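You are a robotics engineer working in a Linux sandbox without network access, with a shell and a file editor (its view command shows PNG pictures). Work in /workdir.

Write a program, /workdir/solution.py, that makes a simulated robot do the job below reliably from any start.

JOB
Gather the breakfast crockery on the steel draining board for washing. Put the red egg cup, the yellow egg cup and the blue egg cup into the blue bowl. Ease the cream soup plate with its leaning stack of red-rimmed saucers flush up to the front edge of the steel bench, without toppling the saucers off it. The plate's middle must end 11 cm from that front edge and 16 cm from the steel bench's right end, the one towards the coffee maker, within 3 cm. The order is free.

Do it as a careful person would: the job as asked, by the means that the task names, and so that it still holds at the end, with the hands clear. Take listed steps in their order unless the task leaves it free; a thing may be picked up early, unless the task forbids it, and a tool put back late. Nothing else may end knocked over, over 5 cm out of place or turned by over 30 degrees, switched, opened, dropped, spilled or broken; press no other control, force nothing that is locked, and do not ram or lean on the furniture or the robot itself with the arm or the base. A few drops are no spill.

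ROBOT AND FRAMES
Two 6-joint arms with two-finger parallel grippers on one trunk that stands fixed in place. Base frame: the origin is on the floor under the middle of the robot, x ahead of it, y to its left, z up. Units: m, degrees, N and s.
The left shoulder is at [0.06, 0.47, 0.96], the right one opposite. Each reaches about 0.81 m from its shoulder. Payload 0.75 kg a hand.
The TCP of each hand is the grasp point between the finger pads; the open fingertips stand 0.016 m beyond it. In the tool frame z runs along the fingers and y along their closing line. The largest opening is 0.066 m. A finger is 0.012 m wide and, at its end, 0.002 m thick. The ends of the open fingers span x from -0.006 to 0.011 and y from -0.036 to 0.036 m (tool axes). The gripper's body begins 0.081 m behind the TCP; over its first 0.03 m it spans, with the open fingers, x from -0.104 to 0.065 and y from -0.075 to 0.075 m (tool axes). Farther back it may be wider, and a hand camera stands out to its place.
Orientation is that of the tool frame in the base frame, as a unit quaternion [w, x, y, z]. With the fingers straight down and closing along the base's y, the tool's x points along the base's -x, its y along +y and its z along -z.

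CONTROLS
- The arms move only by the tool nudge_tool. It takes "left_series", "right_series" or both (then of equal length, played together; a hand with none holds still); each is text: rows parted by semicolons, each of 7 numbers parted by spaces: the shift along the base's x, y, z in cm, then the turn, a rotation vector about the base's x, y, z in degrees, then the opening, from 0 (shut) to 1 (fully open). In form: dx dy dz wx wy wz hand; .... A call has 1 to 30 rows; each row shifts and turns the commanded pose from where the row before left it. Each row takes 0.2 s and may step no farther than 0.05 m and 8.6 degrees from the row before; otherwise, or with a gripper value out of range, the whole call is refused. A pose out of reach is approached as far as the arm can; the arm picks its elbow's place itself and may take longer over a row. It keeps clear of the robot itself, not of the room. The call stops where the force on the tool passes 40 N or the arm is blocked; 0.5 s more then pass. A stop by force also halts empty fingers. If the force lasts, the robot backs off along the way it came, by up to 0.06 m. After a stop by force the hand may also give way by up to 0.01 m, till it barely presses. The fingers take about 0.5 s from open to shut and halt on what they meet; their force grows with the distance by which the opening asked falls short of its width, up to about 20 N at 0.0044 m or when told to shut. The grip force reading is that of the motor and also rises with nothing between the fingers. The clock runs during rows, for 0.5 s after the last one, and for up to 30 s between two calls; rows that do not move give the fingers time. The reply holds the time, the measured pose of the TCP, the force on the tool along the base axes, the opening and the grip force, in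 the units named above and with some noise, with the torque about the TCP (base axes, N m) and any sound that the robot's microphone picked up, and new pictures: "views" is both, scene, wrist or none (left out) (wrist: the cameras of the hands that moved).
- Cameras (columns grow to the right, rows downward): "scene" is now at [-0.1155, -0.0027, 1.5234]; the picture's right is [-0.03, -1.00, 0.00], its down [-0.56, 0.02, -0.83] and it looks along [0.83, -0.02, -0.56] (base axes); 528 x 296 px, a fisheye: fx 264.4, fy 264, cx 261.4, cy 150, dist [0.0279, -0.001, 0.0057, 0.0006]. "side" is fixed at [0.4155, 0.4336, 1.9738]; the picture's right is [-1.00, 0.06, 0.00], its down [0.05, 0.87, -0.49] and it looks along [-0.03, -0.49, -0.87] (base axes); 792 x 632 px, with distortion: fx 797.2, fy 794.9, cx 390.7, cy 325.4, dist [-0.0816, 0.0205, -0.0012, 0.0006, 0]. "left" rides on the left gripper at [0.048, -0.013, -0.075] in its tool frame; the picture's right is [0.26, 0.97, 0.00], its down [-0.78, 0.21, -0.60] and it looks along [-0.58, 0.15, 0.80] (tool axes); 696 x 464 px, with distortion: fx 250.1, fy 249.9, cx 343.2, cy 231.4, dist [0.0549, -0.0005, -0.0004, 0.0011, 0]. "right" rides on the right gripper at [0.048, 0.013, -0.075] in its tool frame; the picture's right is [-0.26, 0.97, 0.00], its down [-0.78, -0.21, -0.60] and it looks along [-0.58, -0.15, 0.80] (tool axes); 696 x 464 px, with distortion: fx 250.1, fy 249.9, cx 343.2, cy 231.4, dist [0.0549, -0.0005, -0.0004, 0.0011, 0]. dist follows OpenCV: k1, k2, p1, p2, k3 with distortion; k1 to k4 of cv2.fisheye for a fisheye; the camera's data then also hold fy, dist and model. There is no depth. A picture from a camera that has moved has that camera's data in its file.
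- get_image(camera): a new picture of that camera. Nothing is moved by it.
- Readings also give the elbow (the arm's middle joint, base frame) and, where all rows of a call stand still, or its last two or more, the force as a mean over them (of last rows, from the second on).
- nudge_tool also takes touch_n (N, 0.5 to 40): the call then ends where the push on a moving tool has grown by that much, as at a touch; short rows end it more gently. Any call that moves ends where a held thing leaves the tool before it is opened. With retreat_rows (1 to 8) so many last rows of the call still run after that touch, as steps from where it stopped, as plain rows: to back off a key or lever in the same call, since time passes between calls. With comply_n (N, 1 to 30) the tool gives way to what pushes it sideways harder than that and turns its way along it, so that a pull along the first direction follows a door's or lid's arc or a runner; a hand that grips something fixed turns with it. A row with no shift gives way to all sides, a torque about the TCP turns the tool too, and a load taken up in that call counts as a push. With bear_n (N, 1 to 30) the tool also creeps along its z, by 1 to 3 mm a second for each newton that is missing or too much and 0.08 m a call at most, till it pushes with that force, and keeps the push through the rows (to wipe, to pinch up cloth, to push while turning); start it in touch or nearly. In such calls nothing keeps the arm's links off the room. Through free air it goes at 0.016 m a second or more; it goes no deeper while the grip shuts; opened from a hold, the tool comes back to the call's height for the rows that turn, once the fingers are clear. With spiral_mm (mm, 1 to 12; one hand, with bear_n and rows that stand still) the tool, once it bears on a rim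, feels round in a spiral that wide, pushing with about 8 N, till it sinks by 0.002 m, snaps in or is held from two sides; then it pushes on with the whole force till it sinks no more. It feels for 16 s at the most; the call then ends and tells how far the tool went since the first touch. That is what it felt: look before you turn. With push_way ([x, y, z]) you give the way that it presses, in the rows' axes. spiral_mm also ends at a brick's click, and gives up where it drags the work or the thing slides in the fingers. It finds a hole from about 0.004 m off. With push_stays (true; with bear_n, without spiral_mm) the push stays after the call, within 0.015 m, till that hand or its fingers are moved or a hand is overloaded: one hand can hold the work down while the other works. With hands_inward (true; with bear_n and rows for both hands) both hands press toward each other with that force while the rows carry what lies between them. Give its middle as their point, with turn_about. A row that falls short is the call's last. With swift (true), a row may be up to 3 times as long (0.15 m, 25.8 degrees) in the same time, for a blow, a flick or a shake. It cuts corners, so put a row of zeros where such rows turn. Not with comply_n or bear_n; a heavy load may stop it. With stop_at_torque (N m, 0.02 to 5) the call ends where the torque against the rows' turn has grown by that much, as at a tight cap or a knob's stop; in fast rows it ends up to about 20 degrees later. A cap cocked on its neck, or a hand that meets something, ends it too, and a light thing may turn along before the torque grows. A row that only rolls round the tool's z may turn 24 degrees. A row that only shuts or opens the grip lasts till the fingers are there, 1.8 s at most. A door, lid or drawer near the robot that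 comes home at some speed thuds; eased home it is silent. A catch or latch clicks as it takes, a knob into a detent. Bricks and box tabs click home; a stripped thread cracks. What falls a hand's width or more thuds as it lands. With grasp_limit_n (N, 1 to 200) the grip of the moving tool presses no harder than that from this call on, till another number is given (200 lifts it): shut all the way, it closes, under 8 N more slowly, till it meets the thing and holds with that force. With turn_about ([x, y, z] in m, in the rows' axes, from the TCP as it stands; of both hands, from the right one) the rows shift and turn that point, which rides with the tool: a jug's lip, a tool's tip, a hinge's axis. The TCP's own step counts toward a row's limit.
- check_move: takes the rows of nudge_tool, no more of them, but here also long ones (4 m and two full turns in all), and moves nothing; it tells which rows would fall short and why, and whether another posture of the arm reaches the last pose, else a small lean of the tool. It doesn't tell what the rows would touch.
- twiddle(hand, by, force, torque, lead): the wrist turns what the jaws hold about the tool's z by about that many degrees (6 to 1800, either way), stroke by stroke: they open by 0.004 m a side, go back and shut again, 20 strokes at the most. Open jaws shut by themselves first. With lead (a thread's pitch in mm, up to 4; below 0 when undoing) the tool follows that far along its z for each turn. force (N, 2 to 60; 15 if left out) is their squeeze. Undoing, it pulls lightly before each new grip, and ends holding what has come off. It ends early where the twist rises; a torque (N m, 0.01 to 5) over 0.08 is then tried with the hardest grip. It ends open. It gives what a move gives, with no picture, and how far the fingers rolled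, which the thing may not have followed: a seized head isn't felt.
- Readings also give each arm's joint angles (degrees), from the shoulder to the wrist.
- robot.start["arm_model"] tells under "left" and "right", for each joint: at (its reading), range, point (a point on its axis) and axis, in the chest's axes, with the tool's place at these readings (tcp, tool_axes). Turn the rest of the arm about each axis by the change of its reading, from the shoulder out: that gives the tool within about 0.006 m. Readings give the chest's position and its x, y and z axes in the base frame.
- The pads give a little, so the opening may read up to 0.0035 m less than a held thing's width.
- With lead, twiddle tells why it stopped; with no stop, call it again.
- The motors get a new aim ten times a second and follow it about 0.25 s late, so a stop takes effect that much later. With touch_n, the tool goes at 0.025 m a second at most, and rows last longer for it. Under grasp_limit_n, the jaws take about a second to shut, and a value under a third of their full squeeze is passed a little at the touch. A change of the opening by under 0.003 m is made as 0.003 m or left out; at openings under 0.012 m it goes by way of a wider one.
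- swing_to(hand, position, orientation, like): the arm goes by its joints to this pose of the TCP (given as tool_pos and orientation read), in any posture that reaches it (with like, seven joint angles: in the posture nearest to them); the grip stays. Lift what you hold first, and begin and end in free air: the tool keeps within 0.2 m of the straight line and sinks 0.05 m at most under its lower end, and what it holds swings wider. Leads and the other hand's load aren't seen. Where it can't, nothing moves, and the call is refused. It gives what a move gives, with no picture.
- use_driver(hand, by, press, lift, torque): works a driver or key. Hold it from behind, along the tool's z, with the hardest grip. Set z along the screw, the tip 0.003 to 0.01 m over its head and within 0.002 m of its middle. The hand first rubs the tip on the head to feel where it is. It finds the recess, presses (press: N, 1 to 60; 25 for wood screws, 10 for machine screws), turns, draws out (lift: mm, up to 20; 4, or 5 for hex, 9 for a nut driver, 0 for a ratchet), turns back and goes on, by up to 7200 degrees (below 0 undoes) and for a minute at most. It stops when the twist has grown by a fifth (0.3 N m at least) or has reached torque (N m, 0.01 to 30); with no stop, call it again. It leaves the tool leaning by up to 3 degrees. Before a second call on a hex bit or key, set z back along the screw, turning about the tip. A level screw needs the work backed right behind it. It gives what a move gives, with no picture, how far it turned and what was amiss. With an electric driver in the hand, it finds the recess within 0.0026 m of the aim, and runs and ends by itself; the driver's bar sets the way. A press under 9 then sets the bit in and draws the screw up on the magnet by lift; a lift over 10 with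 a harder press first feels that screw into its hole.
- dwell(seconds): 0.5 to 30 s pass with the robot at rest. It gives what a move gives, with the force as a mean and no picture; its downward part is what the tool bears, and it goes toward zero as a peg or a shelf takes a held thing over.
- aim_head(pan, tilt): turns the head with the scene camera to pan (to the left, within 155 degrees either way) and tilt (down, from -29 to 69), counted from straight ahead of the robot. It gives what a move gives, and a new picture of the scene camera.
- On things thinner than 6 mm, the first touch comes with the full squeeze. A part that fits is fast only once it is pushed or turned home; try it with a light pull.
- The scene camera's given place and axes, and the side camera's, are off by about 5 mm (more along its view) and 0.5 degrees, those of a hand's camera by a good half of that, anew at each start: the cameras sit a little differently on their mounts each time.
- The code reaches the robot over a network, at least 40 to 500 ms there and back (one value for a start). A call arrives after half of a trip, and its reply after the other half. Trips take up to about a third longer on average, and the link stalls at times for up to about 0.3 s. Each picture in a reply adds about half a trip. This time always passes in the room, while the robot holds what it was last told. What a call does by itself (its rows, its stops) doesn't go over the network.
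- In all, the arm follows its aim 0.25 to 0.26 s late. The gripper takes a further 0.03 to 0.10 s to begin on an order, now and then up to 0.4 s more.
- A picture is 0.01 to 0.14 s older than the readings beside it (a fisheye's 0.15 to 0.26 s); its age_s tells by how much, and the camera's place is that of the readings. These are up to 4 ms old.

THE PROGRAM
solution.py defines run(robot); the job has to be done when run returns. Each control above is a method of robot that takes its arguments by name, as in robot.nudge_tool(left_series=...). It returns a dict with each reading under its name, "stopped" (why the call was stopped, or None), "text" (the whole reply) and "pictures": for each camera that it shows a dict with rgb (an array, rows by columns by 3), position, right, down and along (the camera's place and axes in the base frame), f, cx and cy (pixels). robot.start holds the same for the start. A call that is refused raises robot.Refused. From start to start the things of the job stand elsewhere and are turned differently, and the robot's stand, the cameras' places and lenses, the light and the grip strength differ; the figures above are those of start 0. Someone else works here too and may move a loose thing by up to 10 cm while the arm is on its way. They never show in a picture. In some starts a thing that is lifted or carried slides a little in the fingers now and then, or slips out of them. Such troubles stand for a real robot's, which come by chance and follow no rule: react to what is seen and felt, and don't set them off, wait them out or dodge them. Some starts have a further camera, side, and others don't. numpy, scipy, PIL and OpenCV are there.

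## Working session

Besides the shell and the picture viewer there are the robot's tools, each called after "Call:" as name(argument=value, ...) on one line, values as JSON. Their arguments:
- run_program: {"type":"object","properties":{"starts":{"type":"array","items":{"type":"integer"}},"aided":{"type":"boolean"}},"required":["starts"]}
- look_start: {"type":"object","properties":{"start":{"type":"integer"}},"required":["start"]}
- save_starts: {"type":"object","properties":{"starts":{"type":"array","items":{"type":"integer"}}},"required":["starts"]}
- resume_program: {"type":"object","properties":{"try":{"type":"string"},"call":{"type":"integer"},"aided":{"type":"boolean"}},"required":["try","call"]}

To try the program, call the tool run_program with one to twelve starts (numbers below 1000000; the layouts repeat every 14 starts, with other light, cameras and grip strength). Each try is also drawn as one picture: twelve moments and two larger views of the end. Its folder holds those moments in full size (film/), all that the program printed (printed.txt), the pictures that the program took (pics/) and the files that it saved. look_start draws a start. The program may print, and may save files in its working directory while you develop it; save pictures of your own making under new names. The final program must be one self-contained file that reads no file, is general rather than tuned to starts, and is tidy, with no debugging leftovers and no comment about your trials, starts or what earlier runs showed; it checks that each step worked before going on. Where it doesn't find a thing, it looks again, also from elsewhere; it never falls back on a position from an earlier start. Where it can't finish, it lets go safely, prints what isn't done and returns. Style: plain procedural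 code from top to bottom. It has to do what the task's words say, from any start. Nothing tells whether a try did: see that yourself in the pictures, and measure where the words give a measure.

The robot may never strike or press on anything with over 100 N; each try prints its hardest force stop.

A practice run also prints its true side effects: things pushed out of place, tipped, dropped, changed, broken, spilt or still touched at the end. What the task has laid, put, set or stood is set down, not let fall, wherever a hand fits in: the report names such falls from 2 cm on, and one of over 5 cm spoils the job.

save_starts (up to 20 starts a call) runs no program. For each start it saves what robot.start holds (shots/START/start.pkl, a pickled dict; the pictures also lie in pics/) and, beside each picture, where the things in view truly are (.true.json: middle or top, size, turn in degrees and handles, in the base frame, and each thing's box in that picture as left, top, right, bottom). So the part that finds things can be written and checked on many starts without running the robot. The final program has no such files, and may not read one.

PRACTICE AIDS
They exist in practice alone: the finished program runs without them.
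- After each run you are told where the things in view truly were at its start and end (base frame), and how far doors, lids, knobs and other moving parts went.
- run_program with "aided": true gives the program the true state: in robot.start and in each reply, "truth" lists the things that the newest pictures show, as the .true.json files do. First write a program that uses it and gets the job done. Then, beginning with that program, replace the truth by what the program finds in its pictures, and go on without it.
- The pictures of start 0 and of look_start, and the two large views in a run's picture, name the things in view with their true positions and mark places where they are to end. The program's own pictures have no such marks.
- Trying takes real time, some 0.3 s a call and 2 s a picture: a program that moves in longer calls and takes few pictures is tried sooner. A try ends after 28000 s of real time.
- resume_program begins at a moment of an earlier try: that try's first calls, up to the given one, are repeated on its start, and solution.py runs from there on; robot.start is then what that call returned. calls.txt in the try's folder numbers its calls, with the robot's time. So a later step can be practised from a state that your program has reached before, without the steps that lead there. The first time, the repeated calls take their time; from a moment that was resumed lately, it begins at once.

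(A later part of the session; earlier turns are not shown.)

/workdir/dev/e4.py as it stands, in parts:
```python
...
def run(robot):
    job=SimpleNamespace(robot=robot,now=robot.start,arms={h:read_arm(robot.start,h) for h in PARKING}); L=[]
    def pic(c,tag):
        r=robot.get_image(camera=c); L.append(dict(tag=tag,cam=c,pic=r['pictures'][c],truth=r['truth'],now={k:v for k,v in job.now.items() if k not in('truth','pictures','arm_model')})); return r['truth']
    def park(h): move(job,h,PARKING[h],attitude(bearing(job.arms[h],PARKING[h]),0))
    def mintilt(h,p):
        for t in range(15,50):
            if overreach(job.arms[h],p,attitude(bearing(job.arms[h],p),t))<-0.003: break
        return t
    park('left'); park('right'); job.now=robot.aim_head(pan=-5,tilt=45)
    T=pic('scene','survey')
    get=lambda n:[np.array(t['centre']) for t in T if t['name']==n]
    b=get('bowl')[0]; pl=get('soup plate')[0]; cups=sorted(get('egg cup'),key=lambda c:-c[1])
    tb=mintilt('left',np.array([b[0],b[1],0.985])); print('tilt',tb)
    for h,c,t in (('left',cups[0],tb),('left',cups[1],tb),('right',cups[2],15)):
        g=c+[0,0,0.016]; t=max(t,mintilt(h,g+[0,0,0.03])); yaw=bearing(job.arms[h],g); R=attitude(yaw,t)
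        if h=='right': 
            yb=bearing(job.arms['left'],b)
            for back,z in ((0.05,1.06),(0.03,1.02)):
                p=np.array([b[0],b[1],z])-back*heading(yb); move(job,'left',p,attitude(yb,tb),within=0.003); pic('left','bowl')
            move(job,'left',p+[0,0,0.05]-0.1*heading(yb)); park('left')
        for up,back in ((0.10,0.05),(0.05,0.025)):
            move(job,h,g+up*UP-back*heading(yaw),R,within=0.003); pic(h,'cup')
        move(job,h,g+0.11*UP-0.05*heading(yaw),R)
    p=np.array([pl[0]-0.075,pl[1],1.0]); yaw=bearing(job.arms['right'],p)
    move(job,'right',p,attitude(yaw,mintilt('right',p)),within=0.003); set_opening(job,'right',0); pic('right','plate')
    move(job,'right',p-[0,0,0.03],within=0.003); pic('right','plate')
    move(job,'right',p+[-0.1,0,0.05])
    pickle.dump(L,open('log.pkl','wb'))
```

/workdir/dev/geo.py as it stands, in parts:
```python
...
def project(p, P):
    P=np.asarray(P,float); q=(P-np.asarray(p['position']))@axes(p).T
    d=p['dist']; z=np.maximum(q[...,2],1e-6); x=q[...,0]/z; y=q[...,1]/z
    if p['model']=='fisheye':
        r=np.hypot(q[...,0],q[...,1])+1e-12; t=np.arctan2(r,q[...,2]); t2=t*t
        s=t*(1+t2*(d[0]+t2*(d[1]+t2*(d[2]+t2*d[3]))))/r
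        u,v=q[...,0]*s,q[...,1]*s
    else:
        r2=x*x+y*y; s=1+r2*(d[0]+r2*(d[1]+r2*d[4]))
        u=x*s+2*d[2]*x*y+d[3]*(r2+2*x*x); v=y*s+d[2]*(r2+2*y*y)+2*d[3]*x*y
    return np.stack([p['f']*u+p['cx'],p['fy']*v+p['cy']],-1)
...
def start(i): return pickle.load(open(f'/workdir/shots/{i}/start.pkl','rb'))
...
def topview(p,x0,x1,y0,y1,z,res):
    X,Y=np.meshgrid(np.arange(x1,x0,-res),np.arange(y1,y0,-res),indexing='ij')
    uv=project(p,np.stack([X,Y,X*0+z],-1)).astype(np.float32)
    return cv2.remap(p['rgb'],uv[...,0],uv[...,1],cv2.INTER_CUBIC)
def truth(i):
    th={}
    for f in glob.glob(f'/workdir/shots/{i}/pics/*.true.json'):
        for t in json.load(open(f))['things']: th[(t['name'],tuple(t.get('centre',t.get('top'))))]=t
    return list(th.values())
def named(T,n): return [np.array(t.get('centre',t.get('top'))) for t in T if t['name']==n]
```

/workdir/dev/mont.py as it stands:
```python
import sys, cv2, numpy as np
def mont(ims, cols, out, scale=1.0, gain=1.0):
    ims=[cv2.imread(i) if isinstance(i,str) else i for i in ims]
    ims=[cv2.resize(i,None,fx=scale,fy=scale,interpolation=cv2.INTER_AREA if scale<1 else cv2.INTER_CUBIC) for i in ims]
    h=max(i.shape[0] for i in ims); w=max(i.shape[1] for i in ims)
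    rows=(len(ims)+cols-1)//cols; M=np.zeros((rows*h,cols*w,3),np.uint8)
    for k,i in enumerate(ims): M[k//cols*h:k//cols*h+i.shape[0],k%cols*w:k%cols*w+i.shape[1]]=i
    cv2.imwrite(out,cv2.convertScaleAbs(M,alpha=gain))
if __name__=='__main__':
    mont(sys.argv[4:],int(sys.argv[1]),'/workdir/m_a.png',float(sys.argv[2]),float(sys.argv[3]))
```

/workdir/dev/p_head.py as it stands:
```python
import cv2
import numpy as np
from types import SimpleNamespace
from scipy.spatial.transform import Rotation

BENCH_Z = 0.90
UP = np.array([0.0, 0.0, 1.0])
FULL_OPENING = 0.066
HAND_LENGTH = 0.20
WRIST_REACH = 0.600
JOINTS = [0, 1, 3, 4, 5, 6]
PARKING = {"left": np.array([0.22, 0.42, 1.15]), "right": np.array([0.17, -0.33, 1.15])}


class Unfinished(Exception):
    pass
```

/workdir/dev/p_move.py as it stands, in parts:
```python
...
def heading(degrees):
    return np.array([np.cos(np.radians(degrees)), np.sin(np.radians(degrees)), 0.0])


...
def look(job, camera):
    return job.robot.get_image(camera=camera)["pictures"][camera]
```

View /workdir/m_a.png

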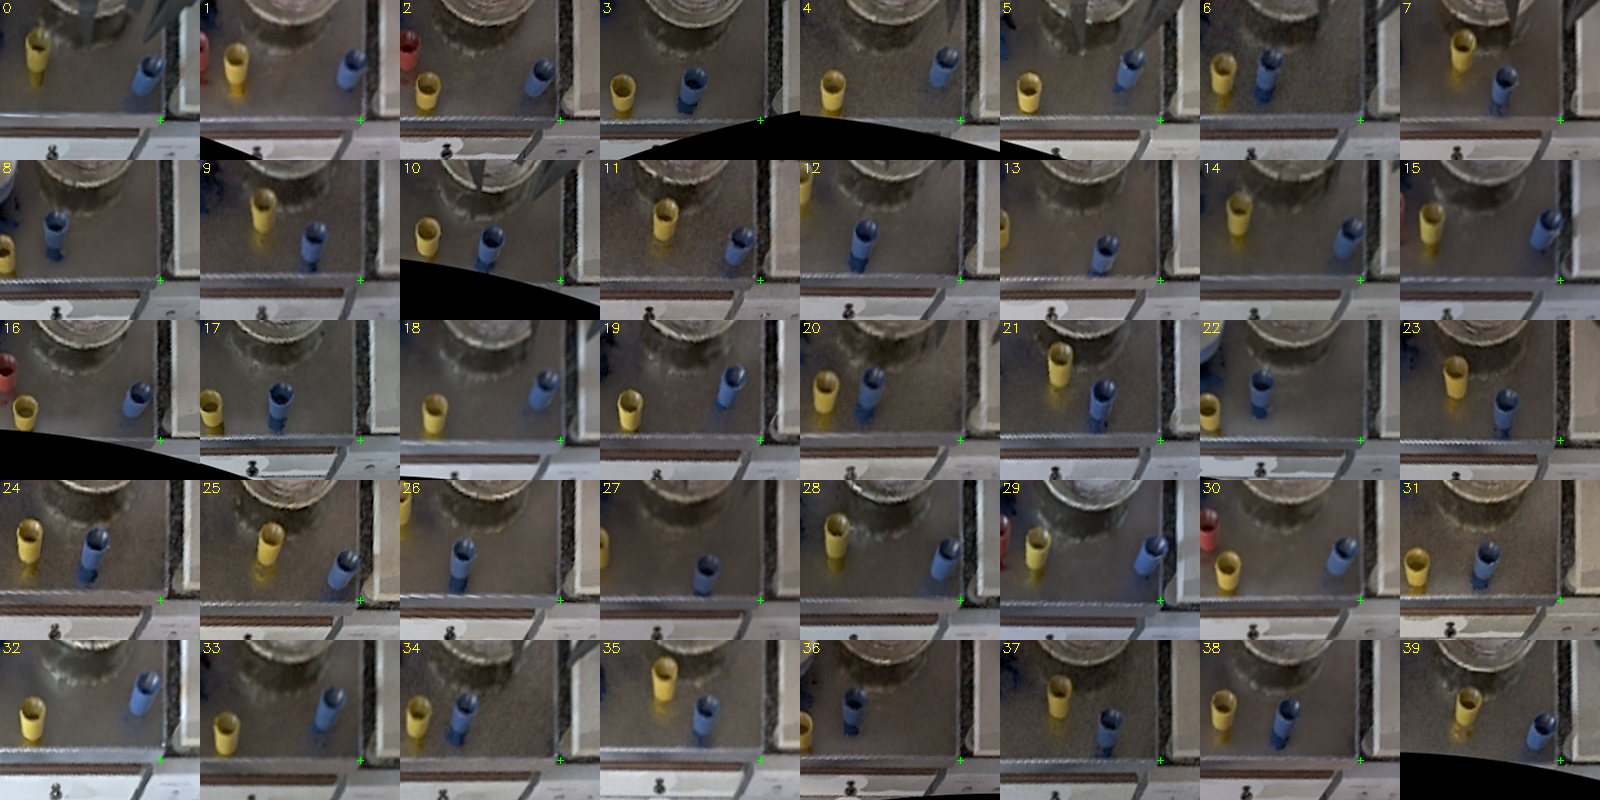

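```bash
cd /workdir/dev; cat > p_see.py <<'E'

# ---------------------------------------------------------------- vision

CUP_TOP, CUP_FOOT, CUP_HEIGHT, CUP_WALL = 0.023, 0.0185, 0.040, 0.0025
BOWL_RADIUS, BOWL_HEIGHT = 0.0683, 0.063
PLATE_RADIUS, PLATE_HEIGHT = 0.097, 0.040
SAUCER_RADIUS, SAUCER_HEIGHT = 0.061, 0.035
HUES = {"red": 2.0, "yellow": 50.0, "blue": 219.0}


def unit(vectors):
    return vectors / np.maximum(np.linalg.norm(vectors, axis=-1, keepdims=True), 1e-9)


def ramp(values, low, high):
    return np.clip((values - low) / (high - low), 0.0, 1.0)


def project(picture, points):
    """Pixels of base-frame points; those behind the camera land far outside the picture."""
    local = (points - picture["position"]) @ np.array([picture["right"], picture["down"], picture["along"]]).T
    depth, k = np.maximum(local[..., 2], 1e-3), picture["dist"]
    x, y = local[..., 0] / depth, local[..., 1] / depth
    r2 = x * x + y * y + 1e-12
    if picture["model"] == "fisheye":
        angle = np.arctan(np.sqrt(r2))
        scale = angle * np.polyval([k[3], k[2], k[1], k[0], 1.0], angle ** 2) / np.sqrt(r2)
        x, y = x * scale, y * scale
    else:
        r2 = np.minimum(r2, 4.0)
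        scale = np.polyval([k[4], k[1], k[0], 1.0], r2)
        x, y = (x * scale + 2 * k[2] * x * y + k[3] * (r2 + 2 * x * x),
                y * scale + 2 * k[3] * x * y + k[2] * (r2 + 2 * y * y))
    pixels = np.stack([picture["f"] * x + picture["cx"], picture["fy"] * y + picture["cy"]], axis=-1)
    return np.where(local[..., 2:] > 1e-3, np.clip(pixels, -9000, 9000), -9000)


def sample(image, pixels):
    maps = pixels.reshape(len(pixels), -1, 2).astype(np.float32)
    values = cv2.remap(image, maps, None, cv2.INTER_LINEAR, borderMode=cv2.BORDER_REPLICATE)
    return values.reshape(pixels.shape[:-1] + image.shape[2:])


def in_view(picture, pixels):
    rows, columns = picture["rgb"].shape[:2]
    return (pixels >= 2).all(axis=-1) & (pixels[..., 0] < columns - 2) & (pixels[..., 1] < rows - 2)


def smooth(picture):
    return cv2.GaussianBlur(picture["rgb"].astype(np.float32), (0, 0), 0.7)


def colour_map(picture, colour):
    """From 0 to 1, how much each pixel has the colour of that egg cup."""
    hue, saturation, value = cv2.split(cv2.cvtColor(smooth(picture), cv2.COLOR_RGB2HSV))
    off = np.abs((hue - HUES[colour] + 180) % 360 - 180)
    return ramp(off, 24, 12) * ramp(saturation, 0.25, 0.5) * ramp(value * saturation, 6, 20)


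def cross_axes(axis):
    first = unit(np.cross(axis, [0.37, 0.91, 0.19]))
    return first, np.cross(axis, first)


def circles(centres, axes, radius, count=48):
    """Points and tangents of one circle for each centre and axis."""
    first, second = (v[:, None] for v in cross_axes(axes))
    angle = np.linspace(0, 2 * np.pi, count, endpoint=False)[:, None]
    return (centres[:, None] + radius * (first * np.cos(angle) + second * np.sin(angle)),
            second * np.cos(angle) - first * np.sin(angle))


def cup_outlines(eye, centres, axes):
    """Points and tangents of the outline of a cup, for each centre and axis (foot to mouth)."""
    sight = eye - centres
    above = (sight * axes).sum(axis=1, keepdims=True)
    aside = sight - above * axes
    near = unit(aside)[:, None]
    side = np.cross(axes[:, None], near)
    flare = (CUP_TOP - CUP_FOOT) / CUP_HEIGHT
    cone = (CUP_TOP + CUP_FOOT) / 2 + flare * above
    graze = np.arccos(np.clip(cone / np.linalg.norm(aside, axis=1, keepdims=True), -0.999, 0.999))
    arc, run = (np.arange(16) + 0.5) / 8 - 1, (np.arange(6) + 0.5) / 6 - 0.5
    front, back = graze * arc, np.pi + (np.pi - graze) * arc
    end = np.where(above > 0, 0.5, -0.5) * np.ones(16)
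    angle = np.hstack([back, front, graze * np.ones(6), -graze * np.ones(6)])[..., None]
    level = np.hstack([end, -end, np.tile(run, (len(centres), 2))])[..., None] * CUP_HEIGHT
    outward = near * np.cos(angle) + side * np.sin(angle)
    points = centres[:, None] + level * axes[:, None] + ((CUP_TOP + CUP_FOOT) / 2 + flare * level) * outward
    tangents = side * np.cos(angle) - near * np.sin(angle)
    tangents[:, 32:] = axes[:, None] + flare * outward[:, 32:]
    return points, tangents


def across_edge(picture, centres, points, tangents, gap):
    """Pixels just inside and just outside an outline, and which of them are in the picture."""
    pixels = project(picture, points)
    normal = unit(project(picture, points + 5e-4 * tangents) - pixels)[..., ::-1] * [1, -1]
    inward = project(picture, points + 0.05 * (centres[:, None] - points)) - pixels
    normal *= np.sign((normal * inward).sum(axis=-1, keepdims=True))
    return pixels + gap * normal, pixels - gap * normal, in_view(picture, pixels)


def best_fit(score, seeds, spread, gaps):
    """Climb from the best seeds to the parameters that score highest, judging ever finer edges."""
    random = np.random.default_rng(0)
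    crowd, spread = np.asarray(seeds, float), np.asarray(spread, float)
    for gap in gaps:
        marks = np.concatenate([score(part, gap) for part in np.array_split(crowd, len(crowd) // 3000 + 1)])
        order = np.argsort(-marks)[:12]
        leaders = crowd[order]
        crowd = np.vstack([leaders, np.repeat(leaders, 40, axis=0)
                           + spread * random.normal(size=(40 * len(leaders), len(spread)))])
        spread = spread * 0.72
    return leaders[0], marks[order[0]]


def grid(*ranges):
    return np.stack(np.meshgrid(*ranges, indexing="ij"), axis=-1).reshape(-1, len(ranges))


def span(middle, half, step):
    return middle + np.arange(-round(half / step), round(half / step) + 1) * step


def tipped(poses):
    """Axes that are tipped from upright by the vectors in columns 3 and 4."""
    return Rotation.from_rotvec(np.column_stack([-poses[:, 4], poses[:, 3], np.zeros(len(poses))])).apply(UP)


def contrast(inner, outer):
    return np.linalg.norm(inner - outer, axis=-1) / (np.linalg.norm(inner + outer, axis=-1) / 2 + 25)


def cup_scorer(picture, colour):
    """Scores cup poses (centre, tip) by edges along the outline and the mouth with the colour inside."""
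    image = np.dstack([smooth(picture), colour_map(picture, colour)])

    def score(poses, gap):
        centres, axes = poses[:, :3], tipped(poses)
        points, tangents = cup_outlines(picture["position"], centres, axes)
        inner, outer, shown = across_edge(picture, centres, points, tangents, gap)
        inner, outer = sample(image, inner), sample(image, outer)
        edge = np.tanh(2.5 * contrast(inner[..., :3], outer[..., :3]))
        outline = (shown * inner[..., 3] * edge * (1 - 0.4 * outer[..., 3])).mean(axis=1)
        mouths = centres + axes * CUP_HEIGHT / 2
        inner, outer, shown = across_edge(picture, mouths, *circles(mouths, axes, CUP_TOP - CUP_WALL, 24), gap)
        inner, outer = sample(image, inner), sample(image, outer)
        darker = np.tanh(2.5 * np.log((outer[..., :3].sum(axis=-1) + 40) / (inner[..., :3].sum(axis=-1) + 40)))
        facing = ((picture["position"] - mouths) * axes).sum(axis=1) > 0
        mouth = facing * (shown * outer[..., 3] * np.maximum(darker, 0)).mean(axis=1)
        filled = sample(image, project(picture, (points + centres[:, None]) / 2))[..., 3].mean(axis=1)
        return (outline + 0.5 * mouth) * (0.3 + 0.7 * filled)

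    return score


def dish_scorer(picture, radius, rim_colour=None):
    """Scores poses (centre, tip) of a round rim that is paler inside than outside."""
    image = np.log(smooth(picture)[..., 0] + 12)
    tint = colour_map(picture, rim_colour) if rim_colour else None

    def score(poses, gap):
        centres = poses[:, :3]
        points, tangents = circles(centres, tipped(poses), radius, 64)
        inner, outer, shown = across_edge(picture, centres, points, tangents, gap)
        edge = np.tanh(1.5 * (sample(image, inner) - sample(image, outer)))
        if rim_colour:
            edge = edge * (1 - sample(tint, inner)) * (0.6 + 0.4 * sample(tint, outer))
        return (shown * edge).sum(axis=1) / np.maximum(shown.sum(axis=1), 40)

    return score


def top_view(picture, origin, yaw, ahead, left):
    """Log brightness of the bench's plane on a grid along and across the heading yaw."""
    points = origin + ahead[:, None, None] * heading(yaw) + left[None, :, None] * heading(yaw + 90)
    pixels = project(picture, points)
    return np.where(in_view(picture, pixels), np.log(sample(smooth(picture), pixels).mean(axis=-1) + 8), np.nan)


def find_corner(picture):
    """The bench's front right corner and the yaw of its depth direction, or None."""
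    origin, ahead, front = BENCH_Z * UP, np.arange(0.10, 0.60, 0.001), (0.0, None, None)
    for yaw in span(0, 10, 0.5):
        view = top_view(picture, origin, yaw, ahead, np.arange(-0.15, 0.35, 0.005))
        rise = np.quantile(np.nan_to_num(view[:-10] - view[10:]), 0.3, axis=1)
        strong = np.flatnonzero(rise > 0.13)
        if len(strong):
            first = max(strong[-1] - 12, 0)
            peak = first + np.argmax(rise[first:strong[-1] + 1])
            front = max(front, (ahead[peak] + 0.05 * rise[peak], ahead[peak], yaw))
    if front[1] is None:
        return None
    _, depth, yaw = front
    left = np.arange(-0.65, 0.10, 0.001)
    view = top_view(picture, origin, yaw, depth + np.arange(0.08, 0.36, 0.005), left)
    profile = np.median(np.nan_to_num(view, nan=np.nanmedian(view)), axis=0)
    places = np.arange(60, len(left) - 30)
    board, gap, steel = (np.array([profile[k + a:k + b].mean() for k in places])
                         for a, b in ((-55, -40), (-24, -8), (0, 25)))
    marks = np.minimum(board - gap, 3 * (steel - gap)) + 0.3 * (board - steel)
    if marks.max() < 0.4:
        return None
    around = places[np.argmax(marks)] + np.arange(-10, 11)
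    end = left[around[np.argmax(profile[around + 4] - profile[around - 4])]]
    return origin + depth * heading(yaw) + end * heading(yaw + 90), yaw

E
cat > t1.py <<'E'
exec(open('p_head.py').read()+open('p_move.py').read()+open('p_see.py').read())
import geo,pickle,time
np.set_printoptions(precision=1,suppress=True,linewidth=160)
D=[(i,geo.start(i)['pictures']['scene'],geo.truth(i)) for i in range(40)]
for f in ('005_start3','005_start4'):
    L=pickle.load(open(f'../runs/{f}/log.pkl','rb')); D.append((f,L[0]['pic'],L[0]['truth']))
for i,p,T in D:
    c0=geo.named(T,'steel draining board')[0]+[-0.21,-0.22,0]; t=time.time()
    r=find_corner(p); s=f'{i} '
    if r is None: s+='no corner'
    else: s+='corner %s yaw %.1f'%((r[0]-c0)[:2]*1000,r[1])
    for name,rad,h,col in(('soup plate',PLATE_RADIUS,PLATE_HEIGHT,None),('bowl',BOWL_RADIUS-0.003,BOWL_HEIGHT,'blue')):
        x,m=best_fit(dish_scorer(p,rad,col),grid(span(c0[0]+0.25,0.22,0.006),span(c0[1]+0.25,0.25,0.006),[BENCH_Z+h],[0],[0]),[0.003,0.003,0,0,0],[1.8,1.5,1.3,1.3,1.3])
        e=(x[:2]-geo.named(T,name)[0][:2])*1000; s+=' | %s %s %.2f'%(name[-5:],e,m)
        if name!='bowl' and r is not None: s+=' rel %s'%(e-(r[0]-c0)[:2]*1000)
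    print(s)
print(time.time()-t)
E
python3 t1.py
```

```text
0 corner [ 16.8 -13.9] yaw 0.5 | plate [-3.8  3. ] 0.36 rel [-20.6  16.9] | bowl [12.6 -2.4] 0.41
1 no corner | plate [-15.3  -5.1] 0.44 | bowl [-1.9 -4.8] 0.43
2 corner [ 8.6 -0.8] yaw 0.5 | plate [-12.6  15. ] 0.41 rel [-21.2  15.9] | bowl [0.4 5.5] 0.46
3 corner [  0.4 -18.9] yaw 0.5 | plate [-17.3  -4.4] 0.42 rel [-17.6  14.5] | bowl [-21.6  11.8] 0.27
4 no corner | plate [-15.9  -6. ] 0.49 | bowl [ 177.1 -307.2] 0.26
5 corner [  3.3 -10. ] yaw -0.5 | plate [-18.7 232.2] 0.39 rel [-22.  242.2] | bowl [ -0.4 -11.9] 0.37
6 corner [ 10.2 -11. ] yaw 0.5 | plate [-10.5  -4.3] 0.37 rel [-20.6   6.6] | bowl [ 4.1 -8.5] 0.35
7 corner [ 5.2 -6.4] yaw 0.5 | plate [-15.6  -3.8] 0.41 rel [-20.9   2.6] | bowl [-4.5 -2.3] 0.37
8 corner [ 5.5 -3.8] yaw 1.0 | plate [-16.3  14.4] 0.42 rel [-21.7  18.1] | bowl [-8.4  0.3] 0.47
9 corner [ 12.9 -13.4] yaw 0.5 | plate [-6.   1.9] 0.43 rel [-18.9  15.3] | bowl [ 7.7 -4.1] 0.38
10 no corner | plate [-20.3   7.3] 0.41 | bowl [-144.  -274.9] 0.21
11 corner [4. 5.] yaw 0.0 | plate [-15.5   8.4] 0.44 rel [-19.5   3.4] | bowl [0.7 9.6] 0.44
12 corner [11. -8.] yaw 0.0 | plate [-5.   6.8] 0.44 rel [-16.   14.8] | bowl [ 8.8 -1.9] 0.30
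13 corner [ 9.4 -0.8] yaw 1.0 | plate [-8.8 17.5] 0.41 rel [-18.2  18.3] | bowl [-6.3  9. ] 0.44
14 corner [  8.8 -18. ] yaw 0.5 | plate [-9.6  0.1] 0.46 rel [-18.4  18.1] | bowl [-0.2 -5.6] 0.30
15 corner [ 7.6 -1.4] yaw 0.5 | plate [-17.8  13.1] 0.42 rel [-25.5  14.5] | bowl [-1.9  2.8] 0.38
16 no corner | plate [-16.9  16.7] 0.41 | bowl [-4.3  7.7] 0.36
17 corner [9.1 6.2] yaw 0.5 | plate [ 76.8 249.4] 0.45 rel [ 67.6 243.2] | bowl [ 7.2 15.8] 0.35
18 corner [ -1.3 -13.1] yaw 0.5 | plate [-21.4   4.6] 0.42 rel [-20.1  17.6] | bowl [ 168.9 -306.9] 0.30
19 corner [ 10. -11.] yaw 0.0 | plate [-15.1 -10.5] 0.43 rel [-25.1   0.5] | bowl [  2.  -12.9] 0.43
20 corner [ 17.5 -16.8] yaw 1.0 | plate [-7.4 -0.5] 0.48 rel [-24.9  16.3] | bowl [ 5.5 -5.1] 0.44
21 corner [11.2 -4.4] yaw 0.5 | plate [-7.2  9.2] 0.41 rel [-18.5  13.6] | bowl [8.9 5.8] 0.42
22 corner [  1.7 -14.1] yaw -0.5 | plate [-12.2  -2.7] 0.41 rel [-13.9  11.4] | bowl [  0.6 -11.6] 0.39
23 corner [-4.7  8.5] yaw -0.5 | plate [-17.2  18.7] 0.47 rel [-12.5  10.2] | bowl [-5.2  8.3] 0.48
24 corner [ 17. -20.] yaw 0.0 | plate [ 2.9 -5.7] 0.44 rel [-14.1  14.3] | bowl [ 22.9 -11.5] 0.35
25 corner [-6.  1.] yaw 0.0 | plate [-28.7   3.5] 0.38 rel [-22.7   2.5] | bowl [-12.6   1.8] 0.50
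26 corner [ 7.4 -0.6] yaw -0.5 | plate [ 78.4 261.1] 0.46 rel [ 71.1 261.7] | bowl [ 7.1 -1.4] 0.43
27 corner [  7.3 -10.4] yaw 0.5 | plate [ 49.2 245.4] 0.40 rel [ 41.9 255.9] | bowl [5.6 2.2] 0.40
28 corner [ 0. -7.] yaw 0.0 | plate [-13.4   9.8] 0.46 rel [-13.4  16.8] | bowl [-4.2 -3.3] 0.49
29 corner [-8.6 -4.5] yaw -0.5 | plate [  2.1 223.9] 0.38 rel [ 10.7 228.4] | bowl [-13.1  -7.7] 0.56
30 corner [ 10.5 -11.7] yaw 1.0 | plate [-9.7  8. ] 0.42 rel [-20.2  19.7] | bowl [3.6 3.7] 0.41
31 corner [ 8. -2.] yaw 0.0 | plate [-9.2  7.8] 0.41 rel [-17.2   9.8] | bowl [5.5 3.9] 0.35
32 corner [ 24.8 -15.8] yaw 0.5 | plate [10.8  0.2] 0.46 rel [-14.  16.] | bowl [30.1 -5.7] 0.42
33 corner [ 5.7 -9. ] yaw 0.5 | plate [-18.8   5. ] 0.42 rel [-24.5  14. ] | bowl [-2.5 -1.1] 0.40
34 corner [4.1 1. ] yaw 0.5 | plate [ 23.3 253.1] 0.38 rel [ 19.2 252.1] | bowl [-2.   8.7] 0.42
35 corner [ 19.7 -10.7] yaw -0.5 | plate [10.5  3.8] 0.39 rel [-9.2 14.5] | bowl [22.9 -6. ] 0.34
36 corner [ 8. -1.] yaw 0.0 | plate [-10.7   4.4] 0.43 rel [-18.7   5.4] | bowl [5.4 5.4] 0.36
37 corner [1.7 1.5] yaw 0.5 | plate [ -6.4 180.3] 0.40 rel [ -8.1 178.8] | bowl [-8.1  3.3] 0.42
38 corner [5. 1.] yaw 0.0 | plate [-10.9  16.4] 0.41 rel [-15.9  15.4] | bowl [0.6 0.1] 0.25
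39 no corner | plate [-28.5   6.7] 0.39 | bowl [-14.4   4.6] 0.43
005_start3 corner [ -1.7 -11.9] yaw 0.5 | plate [-16.4   7.1] 0.43 rel [-14.7  19. ] | bowl [-8.6 -1.9] 0.48
005_start4 corner [  6. -13.] yaw 0.0 | plate [-7.6  3.6] 0.47 rel [-13.6  16.6] | bowl [ 5.  -3.9] 0.46
0.48696208000183105
```

```bash
cd /workdir/dev; python3 -c "
from geo import *
from mont import mont
ims=[]
def tv(p,c,z=0.94):
    im=topview(p,c[0]-0.13,c[0]+0.13,c[1]-0.13,c[1]+0.13,z,0.001)[...,::-1].copy(); return (255*(im/255.)**0.7).astype('uint8')
for i in (1,2,8,11,15,17,26,27,29,32): ims.append(tv(start(i)['pictures']['scene'],named(truth(i),'soup plate')[0]))
for i in (2,8): ims.append(tv(start(i)['pictures']['side'],named(truth(i),'soup plate')[0]))
for i in (2,8,11,17,26,32): ims.append(tv(start(i)['pictures']['scene'],named(truth(i),'bowl')[0],0.963))
mont(ims,6,'/workdir/m_a.png')
ims=[]
for f in ('005_start3','005_start4'):
    L=pickle.load(open(f'../runs/{f}/log.pkl','rb')); ims+=[l['pic']['rgb'][...,::-1] for l in L if l['tag'] in('bowl','plate')]
mont(ims,4,'/workdir/m_b.png',0.57)
"
```

```text
(no output)
```

View /workdir/m_a.png

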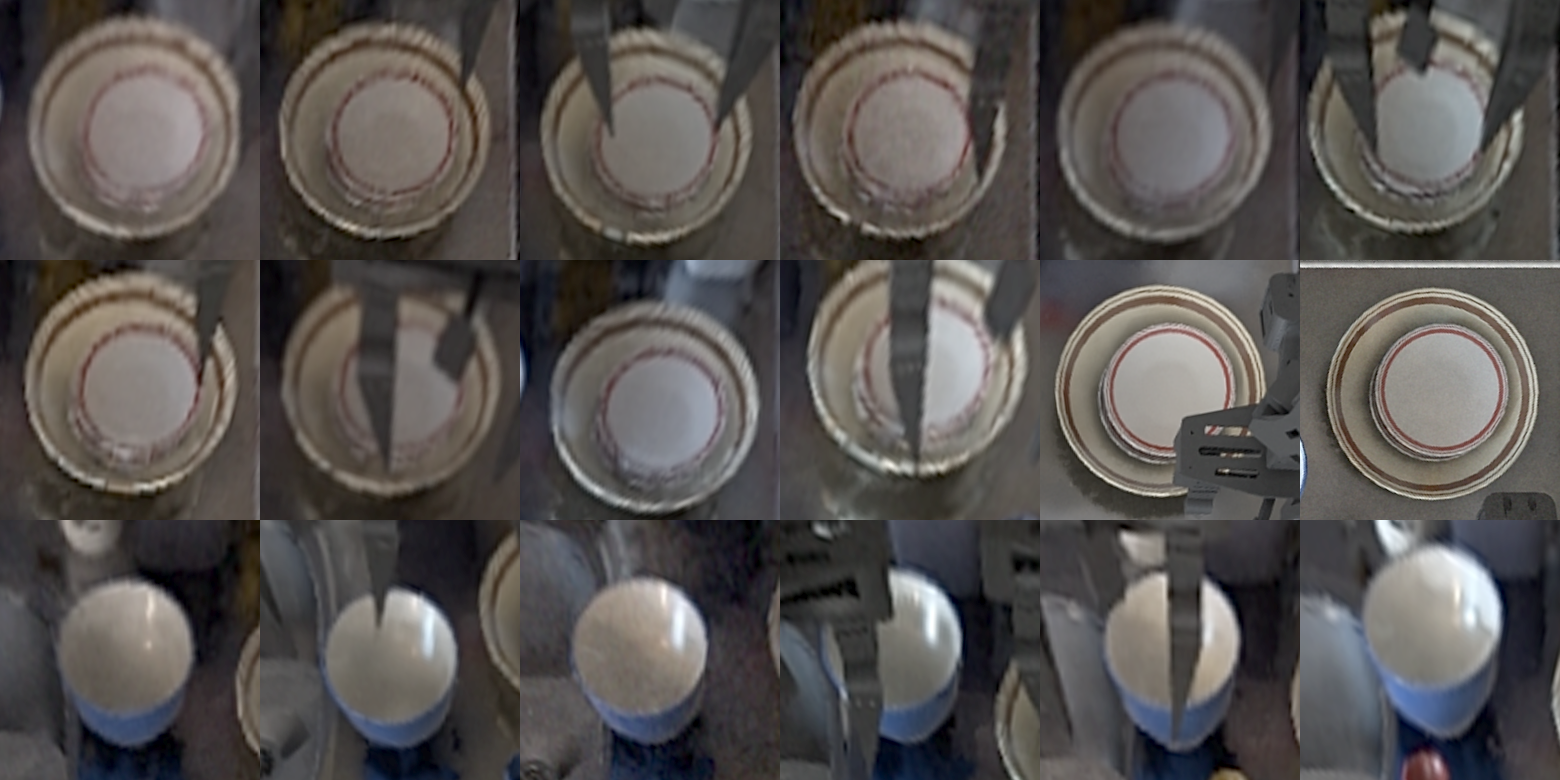

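View /workdir/m_b.png

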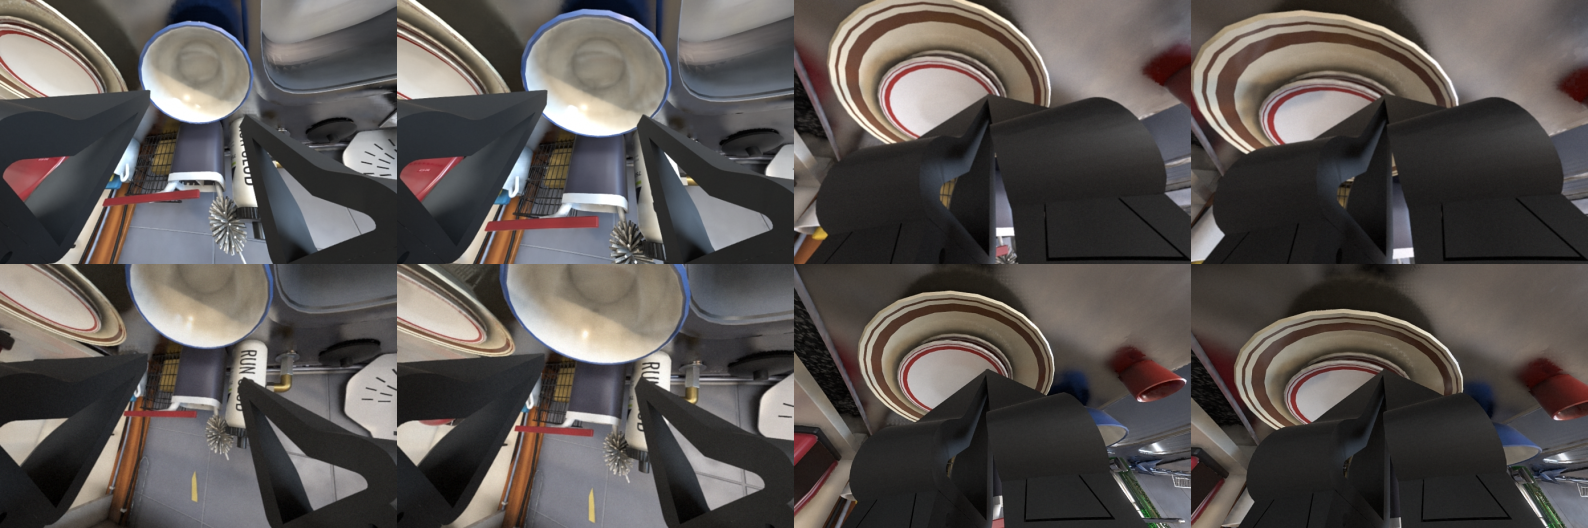

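```bash
cd /workdir/dev; cat > t2.py <<'E'
exec(open('p_head.py').read()+open('p_move.py').read()+open('p_see.py').read())
import geo,pickle,time
np.set_printoptions(precision=4,suppress=True,linewidth=160)
for name,rs,h,col in(('soup plate',np.arange(0.098,0.11,0.001),PLATE_HEIGHT,None),('bowl',np.arange(0.060,0.072,0.001),BOWL_HEIGHT,'blue')):
    M=[]
    for i in (0,4,5,6,10,12,14,18,19):
        p=geo.start(i)['pictures']['side']; c=geo.named(geo.truth(i),name)[0]
        M.append([best_fit(dish_scorer(p,r,col),grid(span(c[0],0.02,0.003),span(c[1],0.02,0.003),[BENCH_Z+h],[0],[0]),[0.002,0.002,0,0,0],[1.5,1.2,1.2,1.2])[1] for r in rs])
    print(name,rs[np.argmax(M,1)],np.max(M,1))
res=[]
for top in (0.022,0.0225,0.023,0.0235):
  for foot in (0.0175,0.0185,0.0195,0.0205):
    CUP_TOP,CUP_FOOT=top,foot; M=[]
    for i in (0,4,14,18,5):
        p=geo.start(i)['pictures']['side']; cs=sorted(geo.named(geo.truth(i),'egg cup'),key=lambda c:-c[1])
        for c,col in zip(cs[:2],HUES):
            M.append(best_fit(cup_scorer(p,col),grid(span(c[0],0.02,0.002),span(c[1],0.02,0.002),[0.92],[0],[0]),[0.001,0.001,0,0,0],[1.5,1.2,1.2])[1])
    print(top,foot,'%.3f'%np.mean(M),end=' | ')
  print()
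E
python3 t2.py
```

```text
soup plate [0.106 0.106 0.106 0.106 0.105 0.106 0.106 0.106 0.106] [0.8785 0.8386 0.8977 0.8512 0.8247 0.8875 0.5528 0.7718 0.8091]
bowl [0.067 0.069 0.068 0.067 0.066 0.066 0.067 0.068 0.066] [0.5623 0.3989 0.5084 0.448  0.4085 0.6354 0.4032 0.4581 0.5289]
0.022 0.0175 0.576 | 0.022 0.0185 0.589 | 0.022 0.0195 0.594 | 0.022 0.0205 0.575 | 
0.0225 0.0175 0.562 | 0.0225 0.0185 0.575 | 0.0225 0.0195 0.587 | 0.0225 0.0205 0.564 | 
0.023 0.0175 0.541 | 0.023 0.0185 0.557 | 0.023 0.0195 0.562 | 0.023 0.0205 0.555 | 
0.0235 0.0175 0.515 | 0.0235 0.0185 0.523 | 0.0235 0.0195 0.533 | 0.0235 0.0205 0.533 | 
```

```bash
cd /workdir/dev; sed -i 's/^CUP_TOP, CUP_FOOT.*/CUP_TOP, CUP_FOOT, CUP_HEIGHT, CUP_WALL = 0.022, 0.019, 0.040, 0.003/; s/^BOWL_RADIUS.*/BOWL_RADIUS, BOWL_HEIGHT = 0.0665, 0.063/; s/^PLATE_RADIUS.*/PLATE_RADIUS, PLATE_HEIGHT = 0.105, 0.040/' p_see.py
cat > viz.py <<'E'
def dots(im,p,P,col=(0,255,0)):
    for u,v in project(p,P).reshape(-1,2):
        if abs(u)<3000 and abs(v)<3000: cv2.circle(im,(int(round(u*8)),int(round(v*8))),6,col,-1,cv2.LINE_AA,3)
def draw_cup(im,p,x,col=(0,255,0)):
    x=np.array(x)[None]; a=tipped(x); dots(im,p,cup_outlines(p['position'],x[:,:3],a)[0],col); dots(im,p,circles(x[:,:3]+a*0.02,a,CUP_TOP-CUP_WALL,24)[0],col)
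def draw_dish(im,p,x,r,col=(0,255,0)):
    x=np.array(x)[None]; dots(im,p,circles(x[:,:3],tipped(x),r,64)[0],col)
E
cat > t3.py <<'E'
exec(open('p_head.py').read()+open('p_move.py').read()+open('p_see.py').read()+open('viz.py').read())
import geo,pickle,time
from mont import mont
np.set_printoptions(precision=1,suppress=True,linewidth=160)
ims=[]; D=[]
for f in ('005_start3','005_start4'):
    L=pickle.load(open(f'../runs/{f}/log.pkl','rb')); cs=sorted(geo.named(L[0]['truth'],'egg cup'),key=lambda c:-c[1])
    for k,l in enumerate([l for l in L if l['tag']=='cup']):
        p=l['pic']; c=cs[k//2]; col=list(HUES)[k//2]; t=time.time()
        x,m=best_fit(cup_scorer(p,col),grid(span(c[0],0.032,0.004),span(c[1],0.032,0.004),span(0.92,0.024,0.004),[0],[0]),[0.002,0.002,0.002,0,0],[4,4,3,3,2,2,1.5,1.5,1.5])
        x2,m2=best_fit(cup_scorer(p,col),[x],[0.001,0.001,0.001,0.04,0.04],[2,2,2,1.5,1.5,1.5,1.5])
        print(f,col,(x[:3]-c)*1000,'%.2f'%m,(x2[:3]-c)*1000,np.degrees(x2[3:]),'%.2f'%m2,'%.1fs'%(time.time()-t)); D.append((p,col,x2))
        im=p['rgb'][...,::-1].copy(); draw_cup(im,p,x2); u,v=project(p,x[:3]).astype(int); im=cv2.copyMakeBorder(im,80,80,80,80,0); ims.append(im[v:v+160,u:u+160])
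    for l in L:
        if l['tag'] in('bowl','plate'):
            p=l['pic']; b=l['tag']=='bowl'; c=geo.named(L[0]['truth'],'bowl' if b else 'soup plate')[0].copy(); c[2]=0.963 if b else 0.94
            sc=dish_scorer(p,BOWL_RADIUS if b else PLATE_RADIUS,'blue' if b else None)
            x,m=best_fit(sc,grid(span(c[0],0.032,0.004),span(c[1],0.032,0.004),span(c[2],0.024,0.004),[0],[0]),[0.002,0.002,0.002,0.03,0.03],[6,5,4,3,3,2,2,2,2])
            print(f,l['tag'],(x[:3]-c)*1000,np.degrees(x[3:]),'%.2f'%m)
mont(ims,6,'/workdir/m_a.png',1.6)
for CUP_TOP,CUP_FOOT,CUP_WALL in [(a,b,0.003) for a in(0.0215,0.022,0.0225,0.023) for b in(0.018,0.019,0.02)]+[(0.022,0.019,w) for w in (0.002,0.0025,0.0035)]:
    print(CUP_TOP,CUP_FOOT,CUP_WALL,'%.3f'%np.mean([best_fit(cup_scorer(p,col),[x],[0.0015,0.0015,0.0015,0.02,0.02],[2,2,2,1.5,1.5,1.5,1.5])[1] for p,col,x in D]),end=' | ')
E
python3 t3.py
```

```text
005_start3 red [  7.   -0.2 -20. ] 0.73 [  8.3  -1.2 -22.1] [ 3.2 -3.3] 0.84 0.3s
005_start3 red [-0.7  6.6  3.1] 0.84 [-0.7  6.8  3.2] [-1.3 -0.3] 0.85 0.3s
005_start3 yellow [-0.6  8.9  6.2] 0.92 [-1.   9.7  7.5] [-1.2  0.8] 0.94 0.3s
005_start3 yellow [0.8 7.9 4.8] 0.92 [0.6 8.  4.9] [-0.9  0.4] 0.93 0.3s
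005_start3 blue [ -3.7   3.1 -14.8] 0.46 [ -5.2   1.8 -12.7] [2.8 0.6] 0.48 0.3s
005_start3 blue [ -3.1   1.4 -12.5] 0.38 [ -5.3  -0.  -10.3] [3.6 2.1] 0.43 0.3s
005_start3 bowl [-1.1  4.5 -3.5] [-3.9  1.4] 0.54
005_start3 bowl [ 1.3  3.4 -1.5] [ 0. -1.] 0.57
005_start3 plate [ 10.7   4.7 -24.7] [-0.1  0.3] 0.39
005_start3 plate [ 10.3   4.7 -18.2] [-0.3 -0.4] 0.33
005_start4 red [-4.9 -2.8  4.8] 0.78 [-5.5 -2.6  5.5] [-1.5  2.9] 0.86 0.3s
005_start4 red [-4.5 -2.2  2.7] 0.73 [-5.3 -2.   3.6] [-0.9  2.3] 0.83 0.3s
005_start4 yellow [-6.9 -0.7  6.1] 0.77 [-7.3 -0.2  6.9] [-0.4  2.9] 0.85 0.3s
005_start4 yellow [-6.2 -1.   3. ] 0.74 [-6.6 -0.6  3.5] [-0.  3.] 0.86 0.3s
005_start4 blue [ 10.7   9.8 -15.1] 0.63 [ 10.8   9.3 -15.4] [ 2.7 -0.1] 0.67 0.3s
005_start4 blue [  7.8   9.8 -12.1] 0.53 [  8.1   8.6 -13. ] [ 3.6 -0.1] 0.60 0.3s
005_start4 bowl [-2.2 -4.4  0.5] [-1.2  1.6] 0.64
005_start4 bowl [-3.2 -3.3  0.3] [-1.2  2.2] 0.64
005_start4 plate [-0.5  3.5  5.2] [-1.6 -1.2] 0.55
005_start4 plate [-1.   3.4  5. ] [-1.3 -0.7] 0.44
0.0215 0.018 0.003 0.751 | 0.0215 0.019 0.003 0.758 | 0.0215 0.02 0.003 0.747 | 0.022 0.018 0.003 0.749 | 0.022 0.019 0.003 0.762 | 0.022 0.02 0.003 0.756 | 0.0225 0.018 0.003 0.741 | 0.0225 0.019 0.003 0.759 | 0.0225 0.02 0.003 0.759 | 0.023 0.018 0.003 0.728 | 0.023 0.019 0.003 0.749 | 0.023 0.02 0.003 0.756 | 0.022 0.019 0.002 0.749 | 0.022 0.019 0.0025 0.755 | 0.022 0.019 0.0035 0.768 | 
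```

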